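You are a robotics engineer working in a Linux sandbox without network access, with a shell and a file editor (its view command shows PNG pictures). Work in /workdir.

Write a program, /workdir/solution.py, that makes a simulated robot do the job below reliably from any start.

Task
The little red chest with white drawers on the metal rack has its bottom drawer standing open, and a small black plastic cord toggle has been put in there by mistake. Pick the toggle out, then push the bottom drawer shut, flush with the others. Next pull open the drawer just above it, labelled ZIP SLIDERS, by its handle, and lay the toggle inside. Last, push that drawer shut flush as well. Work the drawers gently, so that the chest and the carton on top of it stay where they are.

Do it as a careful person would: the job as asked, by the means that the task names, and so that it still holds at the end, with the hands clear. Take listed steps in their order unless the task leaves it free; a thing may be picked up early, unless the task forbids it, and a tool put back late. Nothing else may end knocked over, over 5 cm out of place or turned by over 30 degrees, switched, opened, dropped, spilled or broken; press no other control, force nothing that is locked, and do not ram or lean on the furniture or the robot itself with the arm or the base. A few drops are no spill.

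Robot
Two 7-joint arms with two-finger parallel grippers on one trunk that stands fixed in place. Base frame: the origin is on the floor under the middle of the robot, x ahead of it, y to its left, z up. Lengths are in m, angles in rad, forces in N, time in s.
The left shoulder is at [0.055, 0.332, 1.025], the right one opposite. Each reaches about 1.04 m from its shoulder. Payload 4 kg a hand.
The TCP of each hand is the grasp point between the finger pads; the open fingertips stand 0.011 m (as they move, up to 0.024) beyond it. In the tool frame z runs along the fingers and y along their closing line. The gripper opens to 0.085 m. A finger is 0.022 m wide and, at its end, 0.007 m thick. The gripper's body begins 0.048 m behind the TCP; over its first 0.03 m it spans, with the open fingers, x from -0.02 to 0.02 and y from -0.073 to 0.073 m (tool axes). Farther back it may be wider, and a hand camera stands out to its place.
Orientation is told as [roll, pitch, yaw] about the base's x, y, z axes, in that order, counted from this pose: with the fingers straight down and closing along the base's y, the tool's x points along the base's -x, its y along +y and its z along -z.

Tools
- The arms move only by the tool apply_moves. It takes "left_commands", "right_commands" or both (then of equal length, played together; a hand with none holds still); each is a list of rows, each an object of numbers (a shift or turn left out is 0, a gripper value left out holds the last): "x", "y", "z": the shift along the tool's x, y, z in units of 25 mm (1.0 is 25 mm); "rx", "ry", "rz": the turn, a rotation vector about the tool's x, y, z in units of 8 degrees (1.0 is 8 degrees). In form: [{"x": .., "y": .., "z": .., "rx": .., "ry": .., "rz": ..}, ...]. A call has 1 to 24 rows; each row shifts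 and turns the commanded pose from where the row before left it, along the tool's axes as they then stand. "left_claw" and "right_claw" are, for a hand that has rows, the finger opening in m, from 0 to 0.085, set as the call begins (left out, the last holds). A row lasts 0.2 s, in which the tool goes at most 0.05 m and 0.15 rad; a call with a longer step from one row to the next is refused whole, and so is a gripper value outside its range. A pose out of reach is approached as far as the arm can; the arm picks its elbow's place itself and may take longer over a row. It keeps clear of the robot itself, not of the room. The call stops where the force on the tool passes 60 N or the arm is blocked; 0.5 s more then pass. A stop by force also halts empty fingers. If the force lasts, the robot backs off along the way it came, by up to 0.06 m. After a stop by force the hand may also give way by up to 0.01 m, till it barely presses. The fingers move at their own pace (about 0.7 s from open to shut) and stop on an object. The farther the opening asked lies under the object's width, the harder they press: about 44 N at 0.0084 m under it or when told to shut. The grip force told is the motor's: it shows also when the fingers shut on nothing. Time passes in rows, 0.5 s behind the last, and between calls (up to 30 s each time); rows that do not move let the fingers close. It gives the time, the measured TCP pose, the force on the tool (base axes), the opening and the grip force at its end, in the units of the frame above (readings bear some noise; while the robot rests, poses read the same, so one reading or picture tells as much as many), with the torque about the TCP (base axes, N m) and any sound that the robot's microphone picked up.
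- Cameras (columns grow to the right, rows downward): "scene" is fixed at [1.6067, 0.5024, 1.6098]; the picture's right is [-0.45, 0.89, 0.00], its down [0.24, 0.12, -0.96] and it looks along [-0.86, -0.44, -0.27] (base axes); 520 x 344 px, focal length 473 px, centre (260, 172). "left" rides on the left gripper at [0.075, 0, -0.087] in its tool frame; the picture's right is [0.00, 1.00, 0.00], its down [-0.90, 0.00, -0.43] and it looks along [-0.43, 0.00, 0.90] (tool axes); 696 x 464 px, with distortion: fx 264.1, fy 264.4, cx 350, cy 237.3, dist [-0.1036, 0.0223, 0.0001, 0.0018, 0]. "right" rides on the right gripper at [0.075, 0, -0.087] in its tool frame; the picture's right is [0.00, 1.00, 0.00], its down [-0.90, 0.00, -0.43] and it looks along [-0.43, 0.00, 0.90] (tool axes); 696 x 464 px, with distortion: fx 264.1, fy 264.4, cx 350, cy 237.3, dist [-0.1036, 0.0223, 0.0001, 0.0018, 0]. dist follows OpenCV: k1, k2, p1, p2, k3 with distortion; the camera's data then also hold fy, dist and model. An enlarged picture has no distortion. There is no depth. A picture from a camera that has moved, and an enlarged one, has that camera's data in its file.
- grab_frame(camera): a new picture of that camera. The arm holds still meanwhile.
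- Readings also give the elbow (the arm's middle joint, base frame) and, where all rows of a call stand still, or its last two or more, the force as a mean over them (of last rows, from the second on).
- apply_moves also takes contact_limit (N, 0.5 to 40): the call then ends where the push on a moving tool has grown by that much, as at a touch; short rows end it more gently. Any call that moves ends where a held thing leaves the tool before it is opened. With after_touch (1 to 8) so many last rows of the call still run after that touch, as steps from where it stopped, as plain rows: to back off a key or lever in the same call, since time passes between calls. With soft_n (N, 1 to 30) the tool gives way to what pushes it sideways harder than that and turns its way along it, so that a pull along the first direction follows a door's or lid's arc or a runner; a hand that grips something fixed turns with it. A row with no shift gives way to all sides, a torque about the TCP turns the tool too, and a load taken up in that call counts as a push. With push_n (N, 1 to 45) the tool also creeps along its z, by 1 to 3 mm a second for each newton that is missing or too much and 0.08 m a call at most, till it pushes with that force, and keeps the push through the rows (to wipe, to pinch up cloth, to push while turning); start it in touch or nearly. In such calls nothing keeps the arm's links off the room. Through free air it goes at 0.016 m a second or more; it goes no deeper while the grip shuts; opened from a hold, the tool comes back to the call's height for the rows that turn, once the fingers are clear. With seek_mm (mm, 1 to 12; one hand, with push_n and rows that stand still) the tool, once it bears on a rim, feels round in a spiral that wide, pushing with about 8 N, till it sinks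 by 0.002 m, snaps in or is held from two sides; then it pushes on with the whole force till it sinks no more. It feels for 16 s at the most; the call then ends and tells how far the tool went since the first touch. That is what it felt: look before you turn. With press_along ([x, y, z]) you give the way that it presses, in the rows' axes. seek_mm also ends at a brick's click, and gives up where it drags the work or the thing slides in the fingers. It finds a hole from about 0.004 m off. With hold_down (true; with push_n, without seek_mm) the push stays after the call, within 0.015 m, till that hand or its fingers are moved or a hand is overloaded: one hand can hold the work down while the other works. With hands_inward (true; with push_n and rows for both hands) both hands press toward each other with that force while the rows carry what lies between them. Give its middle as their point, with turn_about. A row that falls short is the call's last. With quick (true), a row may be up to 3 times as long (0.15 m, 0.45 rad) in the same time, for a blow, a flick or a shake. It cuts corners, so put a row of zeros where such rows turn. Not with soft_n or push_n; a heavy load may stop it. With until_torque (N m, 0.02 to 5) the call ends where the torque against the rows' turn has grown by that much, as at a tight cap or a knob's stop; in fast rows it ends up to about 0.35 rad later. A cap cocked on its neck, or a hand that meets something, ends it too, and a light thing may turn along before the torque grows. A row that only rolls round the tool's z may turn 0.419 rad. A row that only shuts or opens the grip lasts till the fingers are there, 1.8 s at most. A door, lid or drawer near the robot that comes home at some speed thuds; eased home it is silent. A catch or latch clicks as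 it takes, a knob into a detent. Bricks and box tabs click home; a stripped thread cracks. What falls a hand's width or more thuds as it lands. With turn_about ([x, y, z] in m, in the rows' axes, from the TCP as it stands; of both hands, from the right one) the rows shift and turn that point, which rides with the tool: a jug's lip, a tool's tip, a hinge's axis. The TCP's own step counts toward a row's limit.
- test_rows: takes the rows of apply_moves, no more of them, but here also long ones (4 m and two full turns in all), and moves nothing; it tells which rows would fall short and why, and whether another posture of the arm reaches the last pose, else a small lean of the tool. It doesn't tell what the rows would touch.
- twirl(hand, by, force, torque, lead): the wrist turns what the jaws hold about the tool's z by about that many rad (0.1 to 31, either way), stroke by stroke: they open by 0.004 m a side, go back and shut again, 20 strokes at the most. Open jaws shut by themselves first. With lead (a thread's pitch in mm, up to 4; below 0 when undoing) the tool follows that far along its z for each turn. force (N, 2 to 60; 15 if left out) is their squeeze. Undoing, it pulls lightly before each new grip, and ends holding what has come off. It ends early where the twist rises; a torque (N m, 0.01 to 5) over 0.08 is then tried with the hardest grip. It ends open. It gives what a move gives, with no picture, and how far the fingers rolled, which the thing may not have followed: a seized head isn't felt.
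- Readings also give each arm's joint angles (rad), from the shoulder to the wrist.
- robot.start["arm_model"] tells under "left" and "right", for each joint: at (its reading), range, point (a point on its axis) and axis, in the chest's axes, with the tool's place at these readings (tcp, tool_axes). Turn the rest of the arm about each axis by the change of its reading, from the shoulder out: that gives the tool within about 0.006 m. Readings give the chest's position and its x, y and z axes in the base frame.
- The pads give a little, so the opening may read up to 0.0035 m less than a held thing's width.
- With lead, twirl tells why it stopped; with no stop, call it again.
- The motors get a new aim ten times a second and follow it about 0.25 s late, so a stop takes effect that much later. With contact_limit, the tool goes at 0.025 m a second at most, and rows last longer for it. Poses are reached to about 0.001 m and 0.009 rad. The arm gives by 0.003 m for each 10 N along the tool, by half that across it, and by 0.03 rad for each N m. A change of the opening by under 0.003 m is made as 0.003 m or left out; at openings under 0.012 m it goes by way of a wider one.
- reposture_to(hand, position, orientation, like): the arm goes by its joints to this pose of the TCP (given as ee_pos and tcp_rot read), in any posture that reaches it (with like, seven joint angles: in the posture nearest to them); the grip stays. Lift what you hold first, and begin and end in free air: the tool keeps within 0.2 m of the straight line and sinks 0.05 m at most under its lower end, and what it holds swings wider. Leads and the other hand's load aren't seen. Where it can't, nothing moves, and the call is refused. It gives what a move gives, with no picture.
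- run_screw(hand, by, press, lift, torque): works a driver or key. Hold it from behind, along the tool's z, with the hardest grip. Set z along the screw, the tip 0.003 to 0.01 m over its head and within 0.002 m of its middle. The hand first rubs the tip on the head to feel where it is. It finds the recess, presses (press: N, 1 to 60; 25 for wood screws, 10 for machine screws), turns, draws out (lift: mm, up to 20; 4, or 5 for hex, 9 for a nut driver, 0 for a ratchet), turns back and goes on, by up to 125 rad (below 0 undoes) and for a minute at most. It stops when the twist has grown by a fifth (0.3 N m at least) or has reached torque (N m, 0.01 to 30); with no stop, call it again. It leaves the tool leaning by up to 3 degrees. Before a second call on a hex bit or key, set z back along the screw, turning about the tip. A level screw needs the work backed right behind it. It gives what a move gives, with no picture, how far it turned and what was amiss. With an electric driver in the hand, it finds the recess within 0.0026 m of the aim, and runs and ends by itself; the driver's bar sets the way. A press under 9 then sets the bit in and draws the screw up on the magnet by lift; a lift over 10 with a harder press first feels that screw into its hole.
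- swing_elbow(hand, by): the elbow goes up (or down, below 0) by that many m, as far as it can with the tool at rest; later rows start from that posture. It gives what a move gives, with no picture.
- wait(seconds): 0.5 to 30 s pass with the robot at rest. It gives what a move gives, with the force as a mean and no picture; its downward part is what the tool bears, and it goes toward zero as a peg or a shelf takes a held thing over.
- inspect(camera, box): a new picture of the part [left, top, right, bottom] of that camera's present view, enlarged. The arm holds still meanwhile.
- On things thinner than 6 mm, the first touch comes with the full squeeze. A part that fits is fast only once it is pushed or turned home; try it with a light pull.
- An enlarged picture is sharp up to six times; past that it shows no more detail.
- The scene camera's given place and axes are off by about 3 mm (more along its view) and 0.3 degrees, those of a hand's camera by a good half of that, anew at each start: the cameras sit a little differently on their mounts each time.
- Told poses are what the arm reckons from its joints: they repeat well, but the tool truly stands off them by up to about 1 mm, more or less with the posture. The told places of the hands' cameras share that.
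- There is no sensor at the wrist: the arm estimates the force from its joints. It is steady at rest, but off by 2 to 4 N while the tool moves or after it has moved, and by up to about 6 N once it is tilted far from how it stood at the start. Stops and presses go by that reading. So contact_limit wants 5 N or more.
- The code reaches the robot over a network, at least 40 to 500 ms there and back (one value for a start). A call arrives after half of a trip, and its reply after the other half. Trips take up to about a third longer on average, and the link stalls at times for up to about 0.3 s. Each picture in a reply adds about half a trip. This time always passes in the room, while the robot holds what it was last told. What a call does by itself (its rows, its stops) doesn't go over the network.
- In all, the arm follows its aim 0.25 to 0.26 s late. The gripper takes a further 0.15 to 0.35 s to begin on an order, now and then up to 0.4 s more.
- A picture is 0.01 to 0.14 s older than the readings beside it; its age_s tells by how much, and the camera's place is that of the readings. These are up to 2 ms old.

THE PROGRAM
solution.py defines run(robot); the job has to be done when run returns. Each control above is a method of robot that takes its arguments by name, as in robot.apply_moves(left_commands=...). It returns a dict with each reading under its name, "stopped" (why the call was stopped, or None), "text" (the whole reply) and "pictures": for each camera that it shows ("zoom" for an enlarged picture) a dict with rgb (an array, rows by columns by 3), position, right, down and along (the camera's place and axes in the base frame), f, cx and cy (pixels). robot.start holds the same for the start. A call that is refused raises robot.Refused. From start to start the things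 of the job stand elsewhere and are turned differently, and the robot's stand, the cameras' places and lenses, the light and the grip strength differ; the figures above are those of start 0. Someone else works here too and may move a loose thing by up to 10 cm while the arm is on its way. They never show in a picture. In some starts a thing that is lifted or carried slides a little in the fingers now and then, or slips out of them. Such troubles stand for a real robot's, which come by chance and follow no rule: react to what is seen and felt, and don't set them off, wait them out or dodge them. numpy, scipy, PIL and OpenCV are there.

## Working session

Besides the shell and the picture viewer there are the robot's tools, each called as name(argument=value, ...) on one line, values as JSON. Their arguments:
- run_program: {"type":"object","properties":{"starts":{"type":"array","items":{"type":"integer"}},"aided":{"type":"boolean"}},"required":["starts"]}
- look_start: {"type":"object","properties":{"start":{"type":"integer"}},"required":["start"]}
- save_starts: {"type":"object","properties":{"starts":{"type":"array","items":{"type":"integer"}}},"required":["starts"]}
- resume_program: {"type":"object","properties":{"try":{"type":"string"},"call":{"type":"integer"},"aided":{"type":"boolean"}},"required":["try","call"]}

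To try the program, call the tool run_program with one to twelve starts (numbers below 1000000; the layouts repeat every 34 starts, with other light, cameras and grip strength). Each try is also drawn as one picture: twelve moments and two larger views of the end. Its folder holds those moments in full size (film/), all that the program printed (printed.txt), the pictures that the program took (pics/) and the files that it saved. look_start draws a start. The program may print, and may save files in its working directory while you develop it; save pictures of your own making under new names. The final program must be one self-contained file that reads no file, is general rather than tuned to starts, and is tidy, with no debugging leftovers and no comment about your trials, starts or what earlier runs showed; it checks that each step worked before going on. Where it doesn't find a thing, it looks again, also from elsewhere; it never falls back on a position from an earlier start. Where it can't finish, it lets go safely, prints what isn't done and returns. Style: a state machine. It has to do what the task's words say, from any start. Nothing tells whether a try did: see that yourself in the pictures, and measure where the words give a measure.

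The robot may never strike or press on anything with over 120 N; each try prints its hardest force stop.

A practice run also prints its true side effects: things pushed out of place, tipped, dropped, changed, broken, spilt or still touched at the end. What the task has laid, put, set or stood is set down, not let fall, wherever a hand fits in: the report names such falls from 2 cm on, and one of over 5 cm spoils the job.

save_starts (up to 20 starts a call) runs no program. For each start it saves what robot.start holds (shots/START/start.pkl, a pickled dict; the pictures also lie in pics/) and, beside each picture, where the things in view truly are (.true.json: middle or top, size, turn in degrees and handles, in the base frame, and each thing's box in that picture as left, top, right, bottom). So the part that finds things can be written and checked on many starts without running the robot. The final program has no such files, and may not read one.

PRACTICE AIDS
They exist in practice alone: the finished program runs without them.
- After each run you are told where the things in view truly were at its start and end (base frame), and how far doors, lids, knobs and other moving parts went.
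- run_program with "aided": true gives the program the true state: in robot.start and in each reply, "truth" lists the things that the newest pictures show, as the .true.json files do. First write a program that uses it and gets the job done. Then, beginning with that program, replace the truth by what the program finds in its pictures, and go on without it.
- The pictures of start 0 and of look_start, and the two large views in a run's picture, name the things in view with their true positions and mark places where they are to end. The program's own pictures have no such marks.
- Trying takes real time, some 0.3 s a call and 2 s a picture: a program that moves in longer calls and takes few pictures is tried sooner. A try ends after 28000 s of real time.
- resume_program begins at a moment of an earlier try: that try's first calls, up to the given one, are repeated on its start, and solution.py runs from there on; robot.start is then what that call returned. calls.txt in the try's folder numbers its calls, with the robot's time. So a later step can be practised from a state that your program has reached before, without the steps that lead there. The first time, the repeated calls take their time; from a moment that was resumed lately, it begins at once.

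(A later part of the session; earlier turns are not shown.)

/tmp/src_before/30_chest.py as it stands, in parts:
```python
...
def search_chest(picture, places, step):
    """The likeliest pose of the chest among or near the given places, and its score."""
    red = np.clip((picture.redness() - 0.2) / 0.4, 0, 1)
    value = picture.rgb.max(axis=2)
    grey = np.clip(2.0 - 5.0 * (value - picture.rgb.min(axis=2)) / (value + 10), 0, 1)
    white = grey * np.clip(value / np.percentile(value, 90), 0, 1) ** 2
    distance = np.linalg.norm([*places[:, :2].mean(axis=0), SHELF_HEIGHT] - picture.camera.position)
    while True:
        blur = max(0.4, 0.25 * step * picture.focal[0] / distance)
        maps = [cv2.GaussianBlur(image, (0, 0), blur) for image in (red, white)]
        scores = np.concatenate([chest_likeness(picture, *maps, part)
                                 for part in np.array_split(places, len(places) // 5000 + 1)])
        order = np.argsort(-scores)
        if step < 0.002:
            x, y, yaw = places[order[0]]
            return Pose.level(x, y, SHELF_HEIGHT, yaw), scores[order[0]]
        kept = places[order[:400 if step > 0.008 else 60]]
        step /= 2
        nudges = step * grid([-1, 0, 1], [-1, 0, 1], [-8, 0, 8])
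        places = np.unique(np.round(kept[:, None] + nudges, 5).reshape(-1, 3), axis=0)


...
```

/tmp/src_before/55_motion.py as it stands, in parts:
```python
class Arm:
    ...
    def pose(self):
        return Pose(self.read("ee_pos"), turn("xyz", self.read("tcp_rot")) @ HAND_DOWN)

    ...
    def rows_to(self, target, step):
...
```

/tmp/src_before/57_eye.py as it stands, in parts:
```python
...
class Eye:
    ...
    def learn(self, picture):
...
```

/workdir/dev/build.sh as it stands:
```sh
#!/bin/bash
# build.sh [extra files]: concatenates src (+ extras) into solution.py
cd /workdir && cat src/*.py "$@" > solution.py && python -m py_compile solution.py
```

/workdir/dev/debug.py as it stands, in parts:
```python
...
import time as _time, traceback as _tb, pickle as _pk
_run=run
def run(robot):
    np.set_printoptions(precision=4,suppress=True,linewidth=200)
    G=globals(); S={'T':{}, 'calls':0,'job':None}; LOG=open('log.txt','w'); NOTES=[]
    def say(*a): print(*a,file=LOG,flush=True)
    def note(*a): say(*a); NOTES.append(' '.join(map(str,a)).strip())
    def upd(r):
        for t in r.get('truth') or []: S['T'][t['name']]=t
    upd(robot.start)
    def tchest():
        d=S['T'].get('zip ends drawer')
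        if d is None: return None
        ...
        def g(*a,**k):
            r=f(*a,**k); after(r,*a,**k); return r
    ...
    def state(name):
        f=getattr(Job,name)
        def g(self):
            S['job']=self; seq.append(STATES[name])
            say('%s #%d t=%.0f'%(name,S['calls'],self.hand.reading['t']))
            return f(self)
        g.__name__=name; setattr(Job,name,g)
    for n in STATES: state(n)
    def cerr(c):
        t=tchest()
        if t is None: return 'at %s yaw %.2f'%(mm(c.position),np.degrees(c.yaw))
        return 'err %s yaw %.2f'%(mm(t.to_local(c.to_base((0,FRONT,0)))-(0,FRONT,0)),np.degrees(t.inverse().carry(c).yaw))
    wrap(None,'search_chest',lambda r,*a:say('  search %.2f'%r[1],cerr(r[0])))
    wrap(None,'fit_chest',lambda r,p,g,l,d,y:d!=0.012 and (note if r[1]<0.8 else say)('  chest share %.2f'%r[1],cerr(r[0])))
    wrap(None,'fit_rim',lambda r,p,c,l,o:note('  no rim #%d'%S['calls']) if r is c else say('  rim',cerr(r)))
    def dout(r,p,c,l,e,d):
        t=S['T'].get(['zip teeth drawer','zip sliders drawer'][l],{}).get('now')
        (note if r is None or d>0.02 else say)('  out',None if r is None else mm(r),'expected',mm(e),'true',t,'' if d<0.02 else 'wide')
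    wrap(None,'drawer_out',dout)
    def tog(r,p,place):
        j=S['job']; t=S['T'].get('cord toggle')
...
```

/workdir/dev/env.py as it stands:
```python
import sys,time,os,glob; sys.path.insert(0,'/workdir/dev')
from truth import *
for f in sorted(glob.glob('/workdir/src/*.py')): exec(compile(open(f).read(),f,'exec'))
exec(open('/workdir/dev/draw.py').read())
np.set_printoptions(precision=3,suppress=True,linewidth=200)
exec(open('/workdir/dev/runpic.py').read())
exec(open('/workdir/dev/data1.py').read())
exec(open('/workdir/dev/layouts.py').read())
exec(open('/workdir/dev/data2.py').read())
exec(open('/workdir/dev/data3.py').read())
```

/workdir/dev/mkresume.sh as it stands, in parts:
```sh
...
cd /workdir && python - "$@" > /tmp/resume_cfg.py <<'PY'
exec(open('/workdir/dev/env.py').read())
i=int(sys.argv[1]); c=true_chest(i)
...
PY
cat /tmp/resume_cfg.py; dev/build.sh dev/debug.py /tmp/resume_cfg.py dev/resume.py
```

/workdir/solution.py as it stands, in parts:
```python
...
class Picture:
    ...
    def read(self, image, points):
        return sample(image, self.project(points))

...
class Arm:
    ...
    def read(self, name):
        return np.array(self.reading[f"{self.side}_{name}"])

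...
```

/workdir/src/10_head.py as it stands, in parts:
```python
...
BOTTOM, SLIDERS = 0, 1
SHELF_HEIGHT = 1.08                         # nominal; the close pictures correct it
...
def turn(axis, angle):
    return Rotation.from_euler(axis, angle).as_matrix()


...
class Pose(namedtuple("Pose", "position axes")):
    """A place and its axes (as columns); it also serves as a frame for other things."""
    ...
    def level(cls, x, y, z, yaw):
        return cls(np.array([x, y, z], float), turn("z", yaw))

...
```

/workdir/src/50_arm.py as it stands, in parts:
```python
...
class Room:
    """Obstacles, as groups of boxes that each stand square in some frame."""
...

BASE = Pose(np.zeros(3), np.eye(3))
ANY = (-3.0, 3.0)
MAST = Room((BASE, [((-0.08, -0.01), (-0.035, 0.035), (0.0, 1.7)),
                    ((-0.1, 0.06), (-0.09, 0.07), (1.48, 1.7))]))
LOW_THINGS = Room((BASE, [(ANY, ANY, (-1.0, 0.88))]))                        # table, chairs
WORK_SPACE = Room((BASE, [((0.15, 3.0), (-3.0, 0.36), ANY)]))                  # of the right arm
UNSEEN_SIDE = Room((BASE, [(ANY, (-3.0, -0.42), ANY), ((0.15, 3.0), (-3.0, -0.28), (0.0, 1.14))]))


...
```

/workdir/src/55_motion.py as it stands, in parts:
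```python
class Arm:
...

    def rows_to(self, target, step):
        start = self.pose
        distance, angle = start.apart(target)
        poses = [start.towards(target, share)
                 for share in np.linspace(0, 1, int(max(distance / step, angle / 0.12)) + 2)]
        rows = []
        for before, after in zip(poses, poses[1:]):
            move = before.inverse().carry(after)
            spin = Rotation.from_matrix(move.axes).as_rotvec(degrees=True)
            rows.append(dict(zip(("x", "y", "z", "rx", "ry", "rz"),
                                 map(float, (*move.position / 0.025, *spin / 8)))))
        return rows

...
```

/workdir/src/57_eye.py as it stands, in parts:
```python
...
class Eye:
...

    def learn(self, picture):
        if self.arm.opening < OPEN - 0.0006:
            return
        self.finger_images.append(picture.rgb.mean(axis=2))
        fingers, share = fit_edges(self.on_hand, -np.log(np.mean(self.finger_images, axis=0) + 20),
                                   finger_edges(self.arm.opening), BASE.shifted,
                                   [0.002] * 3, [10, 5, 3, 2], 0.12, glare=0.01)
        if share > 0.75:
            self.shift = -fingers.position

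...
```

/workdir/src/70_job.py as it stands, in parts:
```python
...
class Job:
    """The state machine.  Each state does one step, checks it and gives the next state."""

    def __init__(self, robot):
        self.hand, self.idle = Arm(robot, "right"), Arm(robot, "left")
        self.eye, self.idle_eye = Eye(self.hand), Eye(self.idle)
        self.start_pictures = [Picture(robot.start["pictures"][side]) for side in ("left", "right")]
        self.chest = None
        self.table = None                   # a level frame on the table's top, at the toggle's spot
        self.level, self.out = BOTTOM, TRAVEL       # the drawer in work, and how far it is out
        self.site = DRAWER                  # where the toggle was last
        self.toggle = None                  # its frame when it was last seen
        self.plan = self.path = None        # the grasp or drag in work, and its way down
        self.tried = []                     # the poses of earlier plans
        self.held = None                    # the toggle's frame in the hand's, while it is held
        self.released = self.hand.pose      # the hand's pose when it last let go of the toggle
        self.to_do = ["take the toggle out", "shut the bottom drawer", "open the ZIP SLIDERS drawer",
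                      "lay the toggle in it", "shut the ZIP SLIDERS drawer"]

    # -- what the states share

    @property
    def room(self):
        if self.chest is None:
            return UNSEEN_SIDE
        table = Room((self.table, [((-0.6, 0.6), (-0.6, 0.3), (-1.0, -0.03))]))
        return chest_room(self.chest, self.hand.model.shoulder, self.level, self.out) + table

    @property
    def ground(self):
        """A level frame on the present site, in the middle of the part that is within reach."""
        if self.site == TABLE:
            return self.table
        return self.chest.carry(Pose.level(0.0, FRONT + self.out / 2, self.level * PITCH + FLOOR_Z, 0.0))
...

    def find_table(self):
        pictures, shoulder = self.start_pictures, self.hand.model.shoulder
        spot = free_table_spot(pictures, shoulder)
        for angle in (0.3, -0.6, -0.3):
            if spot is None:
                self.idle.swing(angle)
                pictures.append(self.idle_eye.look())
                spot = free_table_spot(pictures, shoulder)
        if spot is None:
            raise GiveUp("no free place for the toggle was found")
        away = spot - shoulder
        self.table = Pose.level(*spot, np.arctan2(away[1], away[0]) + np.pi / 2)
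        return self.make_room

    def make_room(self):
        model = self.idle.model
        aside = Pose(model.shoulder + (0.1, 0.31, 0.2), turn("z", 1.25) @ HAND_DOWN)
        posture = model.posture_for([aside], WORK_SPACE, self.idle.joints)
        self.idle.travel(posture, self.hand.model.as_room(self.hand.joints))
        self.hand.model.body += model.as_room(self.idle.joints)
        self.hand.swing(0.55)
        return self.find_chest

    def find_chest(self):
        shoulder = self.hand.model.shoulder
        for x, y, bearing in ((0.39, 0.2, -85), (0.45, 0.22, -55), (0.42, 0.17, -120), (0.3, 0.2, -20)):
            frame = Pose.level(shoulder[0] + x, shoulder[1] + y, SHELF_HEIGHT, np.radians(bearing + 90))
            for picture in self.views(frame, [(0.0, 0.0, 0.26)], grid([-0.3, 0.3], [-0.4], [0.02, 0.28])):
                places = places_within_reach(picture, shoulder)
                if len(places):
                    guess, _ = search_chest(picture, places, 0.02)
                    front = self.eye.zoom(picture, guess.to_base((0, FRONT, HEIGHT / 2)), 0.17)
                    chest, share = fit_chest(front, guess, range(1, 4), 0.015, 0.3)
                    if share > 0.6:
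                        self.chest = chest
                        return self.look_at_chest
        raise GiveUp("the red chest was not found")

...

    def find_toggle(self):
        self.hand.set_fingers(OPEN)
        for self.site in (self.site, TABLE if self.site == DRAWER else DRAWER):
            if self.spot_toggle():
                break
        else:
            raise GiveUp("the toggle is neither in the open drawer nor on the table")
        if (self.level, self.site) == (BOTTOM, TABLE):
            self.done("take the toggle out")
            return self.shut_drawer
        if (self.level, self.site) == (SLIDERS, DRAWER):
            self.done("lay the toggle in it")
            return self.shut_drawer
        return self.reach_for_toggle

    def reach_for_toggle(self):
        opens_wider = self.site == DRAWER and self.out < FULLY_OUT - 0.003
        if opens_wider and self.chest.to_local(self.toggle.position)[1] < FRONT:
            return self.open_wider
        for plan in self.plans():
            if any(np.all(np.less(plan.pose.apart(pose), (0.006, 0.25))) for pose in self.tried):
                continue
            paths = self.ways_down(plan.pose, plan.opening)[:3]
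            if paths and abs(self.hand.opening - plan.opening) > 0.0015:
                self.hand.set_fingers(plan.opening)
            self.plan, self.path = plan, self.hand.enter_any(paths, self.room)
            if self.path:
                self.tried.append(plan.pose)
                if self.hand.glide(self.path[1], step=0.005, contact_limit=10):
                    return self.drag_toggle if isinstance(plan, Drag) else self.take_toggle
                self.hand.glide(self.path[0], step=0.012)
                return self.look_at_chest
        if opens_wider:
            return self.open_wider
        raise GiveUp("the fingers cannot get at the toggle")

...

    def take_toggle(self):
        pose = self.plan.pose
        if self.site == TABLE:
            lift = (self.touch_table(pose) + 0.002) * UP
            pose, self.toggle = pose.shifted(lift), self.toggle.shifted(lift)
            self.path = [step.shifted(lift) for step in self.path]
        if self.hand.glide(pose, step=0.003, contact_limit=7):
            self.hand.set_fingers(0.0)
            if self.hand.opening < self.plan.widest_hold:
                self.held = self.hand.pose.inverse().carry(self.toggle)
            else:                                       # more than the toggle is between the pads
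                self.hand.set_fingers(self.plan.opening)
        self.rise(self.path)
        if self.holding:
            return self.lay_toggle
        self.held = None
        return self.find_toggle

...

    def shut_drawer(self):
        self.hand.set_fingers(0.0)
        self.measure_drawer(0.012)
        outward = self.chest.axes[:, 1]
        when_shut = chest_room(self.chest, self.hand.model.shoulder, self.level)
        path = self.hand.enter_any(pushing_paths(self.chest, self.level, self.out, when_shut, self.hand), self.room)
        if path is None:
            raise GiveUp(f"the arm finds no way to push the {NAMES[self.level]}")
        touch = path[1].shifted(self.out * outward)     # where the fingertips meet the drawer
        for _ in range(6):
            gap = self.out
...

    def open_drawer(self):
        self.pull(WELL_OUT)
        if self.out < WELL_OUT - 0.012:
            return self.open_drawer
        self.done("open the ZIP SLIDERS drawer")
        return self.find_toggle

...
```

```bash
cd /workdir && sed -n '/^take_toggle/,/^shut_drawer/p' runs/035_start1038/log.txt | grep -v "from \[" | cut -c1-200 | head -24; sed -n 55,68p runs/035_start1038/calls.txt; echo ------; sed -n '/^open_drawer/,$p' runs/035_start1039/log.txt | grep -v "from \[" | cut -c1-200
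```

```text
take_toggle #56 t=125
  shut to 12.0
lay_toggle #60 t=132
    stop#63 e held thing left the tool; the commanded pose is now the measured one [-1.0, 0.5, -0.3]
    #63 heard: thud
    stop#65 ommanded pose now lies on the row's line, as far along as the tool got [-1.7, -0.3, 0.8]
  touch 4.5 table z 0.7500
find_toggle #68 t=149
  toggle #75 table [55.0, 66.6] 37 err [0.5, -0.0, -2.5] -0 tilt 0
shut_drawer #75 t=160
take_toggle #132 t=265
    stop#134 ommanded pose now lies on the row's line, as far along as the tool got [-0.6, 0.7, 2.5]
  touch 0.9 table z 0.7545
  shut to 12.0
lay_toggle #138 t=277
    repost#139 4.1s off 0.04
find_toggle #145 t=294
    repost#151 2.3s off 0.09
    repost#152 2.6s off 0.10
    repost#153 2.3s off 0.12
  rim err [-0.9, 0.5, -1.0] yaw 0.25
  toggle #155 drawer [-1.3, -1.3] 99 err [-0.4, 0.7, -1.0] -0 tilt 0
shut_drawer #155 t=313
55 121.7 s reposture_to
56 125.0 s apply_moves
57 126.7 s apply_moves
58 128.8 s apply_moves
59 130.0 s apply_moves
60 131.9 s apply_moves
61 134.9 s reposture_to
62 136.7 s reposture_to
63 137.8 s apply_moves
64 139.8 s apply_moves
65 143.5 s apply_moves
66 145.2 s apply_moves
67 146.5 s apply_moves
68 149.3 s apply_moves
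------
open_drawer #125 t=307
  shut to 6.0
    short#132 [-2.5, -3.1, 0.1] 0.004 [-2.48 -0.86 -1.8   1.98 -2.46 -1.45  2.7 ]
  drive 118.0 F [-2.4 -3.   4.7]
    short#135 [3.1, 1.6, -2.7] 0.002 [-2.44 -0.9  -1.85  1.87 -2.53 -1.59  2.75]
  chest share 1.00 err [0.1, -0.8, -1.4] yaw 0.36
  out 117.0 expected 118.0 true 0.1175 
find_toggle #140 t=343
  toggle #146 table [-0.2, 1.0] 96 err [0.2, 2.1, 1.1] 1 tilt 0
reach_for_toggle #146 t=354
    repost#149 3.1s off 0.02
    repost#150 4.0s off 0.02
    short#154 [0.4, 0.2, -2.0] 0.006 [-1.99 -1.23 -1.99  1.28 -0.62  1.09  1.9 ]
  plan tilt 28 az -84 xz -0.5 yz 0.0 open 0.036 gap 32.3 firm True eye [-1.5, -0.7, -0.0]
take_toggle #154 t=382
    stop#156 ommanded pose now lies on the row's line, as far along as the tool got [-1.5, -0.2, 1.7]
  touch -3.6 table z 0.7581
find_toggle #160 t=397
  toggle #164 table [73.5, 40.4] 105 err [-1.0, 1.2, 1.1] -0 tilt 0
reach_for_toggle #164 t=402
  plan tilt 20 az -75 xz -0.3 yz 0.0 open 0.036 gap 32.3 firm True eye [-1.6, -0.7, -0.0]
take_toggle #168 t=416
    stop#170 ommanded pose now lies on the row's line, as far along as the tool got [-1.9, 1.1, 1.3]
  touch -3.9 table z 0.7581
  shut to 22.1
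lay_toggle #174 t=430
    repost#175 4.7s off 0.04
    repost#176 2.7s off 0.08
    stop#178 ommanded pose now lies on the row's line, as far along as the tool got [0.7, 0.4, -0.8]
find_toggle #181 t=451
    repost#183 3.2s off 0.07
    repost#185 3.2s off 0.05
  rim err [-0.9, 1.7, -2.3] yaw 0.14
  toggle #189 drawer [1.2, -0.2] 175 err [-0.3, 0.5, -2.3] -0 tilt 0
shut_drawer #189 t=468
  chest share 0.99 err [-0.9, -0.8, -2.3] yaw 0.14
  out 116.3 expected 117.0 true 0.1175 
  drive 114.5 F [ 5.4  4.2 -0.7]
  chest share 0.92 err [-0.9, -2.2, -2.8] yaw 0.14
  out 3.9 expected 5.2 true 0.0046 
    short#205 [1.7, 2.1, 0.7] 0.002 [-2.35 -1.   -0.87  2.21  0.25  0.81 -1.04]
  drive 8.6 F [ 6.7  5.1 -1.3]
    short#207 [-1.1, -1.9, 0.3] 0.006 [-2.3  -1.05 -0.89  2.16  0.21  0.94 -1.05]
  chest share 0.93 err [0.2, -1.3, -2.7] yaw -0.27
  out -0.9 expected 0.0 true 0.0 
```

```bash
cd /workdir && dev/build.sh && python - <<'EOF'
import ast,re,collections
src=open('solution.py').read(); t=ast.parse(src)
words=collections.Counter(re.findall(r'[A-Za-z_][A-Za-z_0-9]*',re.sub(r'"""[\s\S]*?"""|#.*','',src)))
names=set()
for n in ast.walk(t):
    if isinstance(n,(ast.FunctionDef,ast.ClassDef)): names.add(n.name)
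    if isinstance(n,ast.Name) and isinstance(n.ctx,ast.Store): names.add(n.id)
    if isinstance(n,ast.Attribute) and isinstance(n.ctx,ast.Store): names.add(n.attr)
    if isinstance(n,ast.alias): names.add((n.asname or n.name).split('.')[0])
print('once:',[n for n in names if words[n]<2])
for f in ast.walk(t):
    if isinstance(f,ast.FunctionDef):
        loads={n.id for n in ast.walk(f) if isinstance(n,ast.Name) and isinstance(n.ctx,ast.Load)}
        st={n.id for n in ast.walk(f) if isinstance(n,ast.Name) and isinstance(n.ctx,ast.Store)}|{a.arg for a in f.args.args}
        u=st-loads-{'_','self','cls'}
        if u: print(f.name,u)
print('no doc:',[f.name for f in ast.walk(t) if isinstance(f,(ast.FunctionDef,ast.ClassDef)) and not ast.get_docstring(f) and f.end_lineno-f.lineno>7])
EOF
awk 'length>120{print FNR": "length}' solution.py; grep -n "lean\|\.yaw" solution.py; grep -n "print(\|open(" solution.py; grep -n -B3 "^# ----" solution.py | cat -A | cut -c1-60 | head -60; wc solution.py
```

```text
once: ['run', '__add__']
no doc: ['run', '__init__', 'rows_to', 'learn', '__init__', 'find_table', 'find_chest', 'find_toggle', 'reach_for_toggle', 'take_toggle', 'shut_drawer']
115:def hand_axes(tilt, yaw=0.0, roll=0.0, lean=0.0):
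119:    `yaw` swings them toward +u, `roll` turns the hand about them, and `lean` tips
123:    angles = np.radians([yaw, tilt, lean, roll])
1511:        print("Done: the toggle lies in the ZIP SLIDERS drawer, and both drawers are shut.")
1514:        print(f"Stopped: {reason}. Not done: {'; '.join(job.to_do)}.")
47-    """The job cannot be carried on."""$
48-$
49-$
50:# -------------------------------------------------------
--$
130-    return np.sqrt(0.0575 ** 2 - (opening / 2 - 0.0055) 
131-$
132-$
133:# ------------------------------------------------------
--$
246-    fitting = np.nan_to_num(abs(misses(values)), nan=np.
247-    return frame, fitting.sum() / max(in_view, len(edges
248-$
249:# ------------------------------------------------------
--$
398-    return out if np.isfinite(out) else None$
399-$
400-$
401:# ------------------------------------------------------
--$
454-    return toggle if merit > 1.4 else None$
455-$
456-$
457:# ------------------------------------------------------
--$
490-    return places.reshape(-1, 3)[cost.argmin()]$
491-$
492-$
493:# ------------------------------------------------------
--$
953-        return self.corrected(Picture(reply["pictures"][
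954-$
955-$
956:# ------------------------------------------------------
--$
1160-    return by_ease(paths, costs, hand, room)$
1161-$
1162-$
1163:# -----------------------------------------------------
 1514  9019 77264 solution.py
```

```bash
cd /workdir && cp -r src /tmp/src_before_tidy && python - <<'EOF'
def edit(p,*pairs):
    s=open('src/'+p).read()
    for a,b in pairs:
        assert s.count(a)==1,(p,a,s.count(a))
        s=s.replace(a,b)
    open('src/'+p,'w').write(s)
def head(p,title):
    s=open('src/'+p).read().lstrip('\n')
    if title: s='# '+'-'*64+' '+title+'\n\n'+s
    open('src/'+p,'w').write('\n\n'+s)
edit('10_head.py',
 ('def hand_axes(tilt, yaw=0.0, roll=0.0, lean=0.0):','def hand_axes(tilt, yaw=0.0, roll=0.0):'),
 ('''    `yaw` swings them toward +u, `roll` turns the hand about them, and `lean` tips
    the closing line out of level.
''','''    `yaw` swings them toward +u, and `roll` turns the hand about them.
'''),
 ('''    angles = np.radians([yaw, tilt, lean, roll])
    return (turn("z", angles[0]) @ upright @ turn("y", angles[1])
            @ turn("x", angles[2]) @ turn("z", angles[3]))
''','''    yaw, tilt, roll = np.radians([yaw, tilt, roll])
    return turn("z", yaw) @ upright @ turn("y", tilt) @ turn("z", roll)
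'''),
 ('''    @property
    def yaw(self):
        return np.arctan2(self.axes[1, 0], self.axes[0, 0])

''',''),
 ('''def hand_axes(''','''BASE = Pose(np.zeros(3), np.eye(3))


def hand_axes('''))
edit('50_arm.py',('BASE = Pose(np.zeros(3), np.eye(3))\n',''),
 ('''LOW_THINGS = Room((BASE, [(ANY, ANY, (-1.0, 0.88))]))                        # table, chairs
WORK_SPACE = Room((BASE, [((0.15, 3.0), (-3.0, 0.36), ANY)]))                  # of the right arm
UNSEEN_SIDE = Room((BASE, [(ANY, (-3.0, -0.42), ANY), ((0.15, 3.0), (-3.0, -0.28), (0.0, 1.14))]))
''','''LOW_THINGS = Room((BASE, [(ANY, ANY, (-1.0, 0.88))]))                   # table and chairs
WORK_SPACE = Room((BASE, [((0.15, 3.0), (-3.0, 0.36), ANY)]))           # of the right arm; the left keeps out
UNSEEN_SIDE = Room((BASE, [(ANY, (-3.0, -0.42), ANY),                   # shunned until the chest is found
                           ((0.15, 3.0), (-3.0, -0.28), (0.0, 1.14))]))
'''))
edit('30_chest.py',
 ('"""The likeliest pose of the chest among or near the given places, and its score."""','"""The likeliest pose of the chest among or near the given places."""'),
 ('return Pose.level(x, y, SHELF_HEIGHT, yaw), scores[order[0]]','return Pose.level(x, y, SHELF_HEIGHT, yaw)'))
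head('30_chest.py',None); head('35_measure.py','measuring the chest and its drawers'); head('55_motion.py','moving an arm'); head('57_eye.py',"the hands' cameras")
edit('55_motion.py',('''    def rows_to(self, target, step):
''','''    def rows_to(self, target, step):
        """The rows of a straight move from here to a pose."""
'''))
edit('57_eye.py',('''    def learn(self, picture):
''','''    def learn(self, picture):
        """Refine the camera's shift on its mount, if the picture shows the fingers wide open."""
'''))
edit('70_job.py',
 ('''    """The state machine.  Each state does one step, checks it and gives the next state."""
''','''    """The state machine.  Each state does one step, checks it and gives the next state.

    find_table > make_room > find_chest > look_at_chest > find_toggle

    find_toggle goes on by where it sees the toggle:
      not where it belongs    reach_for_toggle > take_toggle > lay_toggle > find_toggle,
                              with drag_toggle or open_wider first where the fingers lack room
      out of the bottom one   shut_drawer > open_drawer > find_toggle
      in ZIP SLIDERS          shut_drawer > end
    """
'''),
 ('guess, _ = search_chest(','guess = search_chest('),
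 ('''    def find_table(self):
''','''    def find_table(self):
        """Choose a free spot on the table, where the toggle can rest."""
'''),
 ('''    def make_room(self):
''','''    def make_room(self):
        """Park the left arm aside and swing the right one away from the rack."""
'''),
 ('''    def find_chest(self):
''','''    def find_chest(self):
        """Look along the robot's right side, in one direction after another."""
'''),
 ('''    def find_toggle(self):
''','''    def find_toggle(self):
        """Look for the toggle where it was last, then at the other site."""
'''),
 ('''    def reach_for_toggle(self):
''','''    def reach_for_toggle(self):
        """Bring the fingers to just above the toggle, by the best plan that has not been tried."""
'''),
 ('''    def take_toggle(self):
''','''    def take_toggle(self):
        """Pinch the toggle and lift it; the fingers' opening tells whether they have it."""
'''),
 ('''    def shut_drawer(self):
''','''    def shut_drawer(self):
        """Push the drawer in work nearly shut, look, and ease it home, until it shows flush."""
'''),
 ('''    def open_drawer(self):
''','''    def open_drawer(self):
        """Pull the ZIP SLIDERS drawer out, again if it did not come far enough."""
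'''),
 ('''def run(robot):
''','''def run(robot):
    """Step through the states; where one gives up, let go and say what is left."""
'''))
s=open('dev/debug.py').read()
s=s.replace("say('  search %.2f'%r[1],cerr(r[0]))","say('  search',cerr(r))").replace("_run=run\n","_run=run\nPose.yaw=property(lambda s:np.arctan2(s.axes[1,0],s.axes[0,0]))\n")
open('dev/debug.py','w').write(s)
s=open('dev/env.py').read()
s=s.replace("exec(open('/workdir/dev/draw.py').read())","Pose.yaw=property(lambda s:np.arctan2(s.axes[1,0],s.axes[0,0]))\nexec(open('/workdir/dev/draw.py').read())")
open('dev/env.py','w').write(s)
EOF
dev/build.sh && awk 'length>120{print FNR": "length}' solution.py; python -c "
import runpy; g=runpy.run_path('/workdir/solution.py'); print(g['hand_axes'](30,20,90).round(3))
import glob; G={}
for f in sorted(glob.glob('/tmp/src_before_tidy/*.py')): exec(open(f).read(),G)
print(abs(G['hand_axes'](30,20,90)-g['hand_axes'](30,20,90)).max())"; grep -n "#" solution.py | grep -v "# ----" | cut -c1-150
```

```text
[[-0.94  -0.296  0.171]
 [-0.342  0.814 -0.47 ]
 [ 0.    -0.5   -0.866]]
0.0
21:# The chest and its drawers.
23:RAIL, PITCH = 0.008, 0.058                  # the red frame's bars; from drawer to drawer
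25:FLOOR_Z, RIM_Z = 0.013, 0.053               # heights in the bottom drawer
27:LABEL_Z = 0.039                             # the middle of a label's lettering
30:SHELF_HEIGHT = 1.08                         # nominal; the close pictures correct it
31:TABLE_HEIGHT = 0.75                         # nominal; a touch corrects it
33:# The toggle is a small, slightly tapered barrel.
35:STANDING_RISE = TOGGLE_LENGTH / 2 - TOGGLE_RADIUS       # of its middle, when it stands on an end
36:TOGGLE_PROFILE = ((-0.011, 0.0046), (-0.0098, 0.0058), (0.0098, 0.0045), (0.011, 0.0033))  # x, radius
38:# The gripper.
39:OPEN, EMPTY = 0.085, 0.004                  # openings: the widest; under this it holds nothing
522:    boxes = [((0.062, 0.099), (-0.014, 0.014), (-0.114, -0.08), 0.012),      # hand camera
523:             ((0.035, 0.079), (-0.049, 0.049), (-0.164, -0.125), 0.012),     # wrist module
524:             ((-0.053, -0.03), (-0.016, 0.016), (-0.12, -0.083), 0.007)]     # connector
582:LOW_THINGS = Room((BASE, [(ANY, ANY, (-1.0, 0.88))]))                   # table and chairs
583:WORK_SPACE = Room((BASE, [((0.15, 3.0), (-3.0, 0.36), ANY)]))           # of the right arm; the left keeps out
584:UNSEEN_SIDE = Room((BASE, [(ANY, (-3.0, -0.42), ANY),                   # shunned until the chest is found
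595:    boxes = [((-3.0, -0.15), (-3.0, rack), ANY),                  # posts and the next bay
599:             (ANY, (-3.0, rack), (-3.0, 0.0)),                    # the shelf and all below it
600:             (ANY, (-3.0, rack), (0.415, 3.0))]                   # the shelf above
622:    SWINGS = np.radians(np.arange(-60, 121, 7.5))   # of the elbow, round the line to the wrist
638:        self.body = MAST                            # the rest of the robot
704:                   np.maximum((1.35 - self.SWINGS) / 0.25,     # the robot shuns a low elbow near its midline
965:TIP_GAP = 0.0013                            # between the fingers and the ground under the toggle
966:LEAST_GAP = 0.002                           # between the hand and the chest
967:STRADDLE = 0.06                             # an opening that leaves one finger outside the drawer
1016:        depths = -(height + pad[:, 2] + width / 2 * abs(axes[2, 1]))    # of the higher pad, under the axis
1078:    offsets = grid([0.0, -0.004, 0.004, -0.008, 0.008],         # along the toggle
1079:                   [0.0, -0.4, 0.4, -0.8, 0.8])                 # along the edge
1173:WELL_OUT, FULLY_OUT = TRAVEL - 0.01, TRAVEL - 0.003     # both short of the drawer's stop
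1194:        self.table = None                   # a level frame on the table's top, at the toggle's spot
1195:        self.level, self.out = BOTTOM, TRAVEL       # the drawer in work, and how far it is out
1196:        self.site = DRAWER                  # where the toggle was last
1197:        self.toggle = None                  # its frame when it was last seen
1198:        self.plan = self.path = None        # the grasp or drag in work, and its way down
1199:        self.tried = []                     # the poses of earlier plans
1200:        self.held = None                    # the toggle's frame in the hand's, while it is held
1201:        self.released = self.hand.pose      # the hand's pose when it last let go of the toggle
1205:    # -- what the states share
1244:            if chest.apart(self.chest)[1] < 0.045:      # the front tells the yaw no better than this
1304:        if self.site == TABLE:                          # taken as it was laid, it has a short way back
1348:    # -- the states
1456:            else:                                       # more than the toggle is between the pads
1479:        touch = path[1].shifted(self.out * outward)     # where the fingertips meet the drawer
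```

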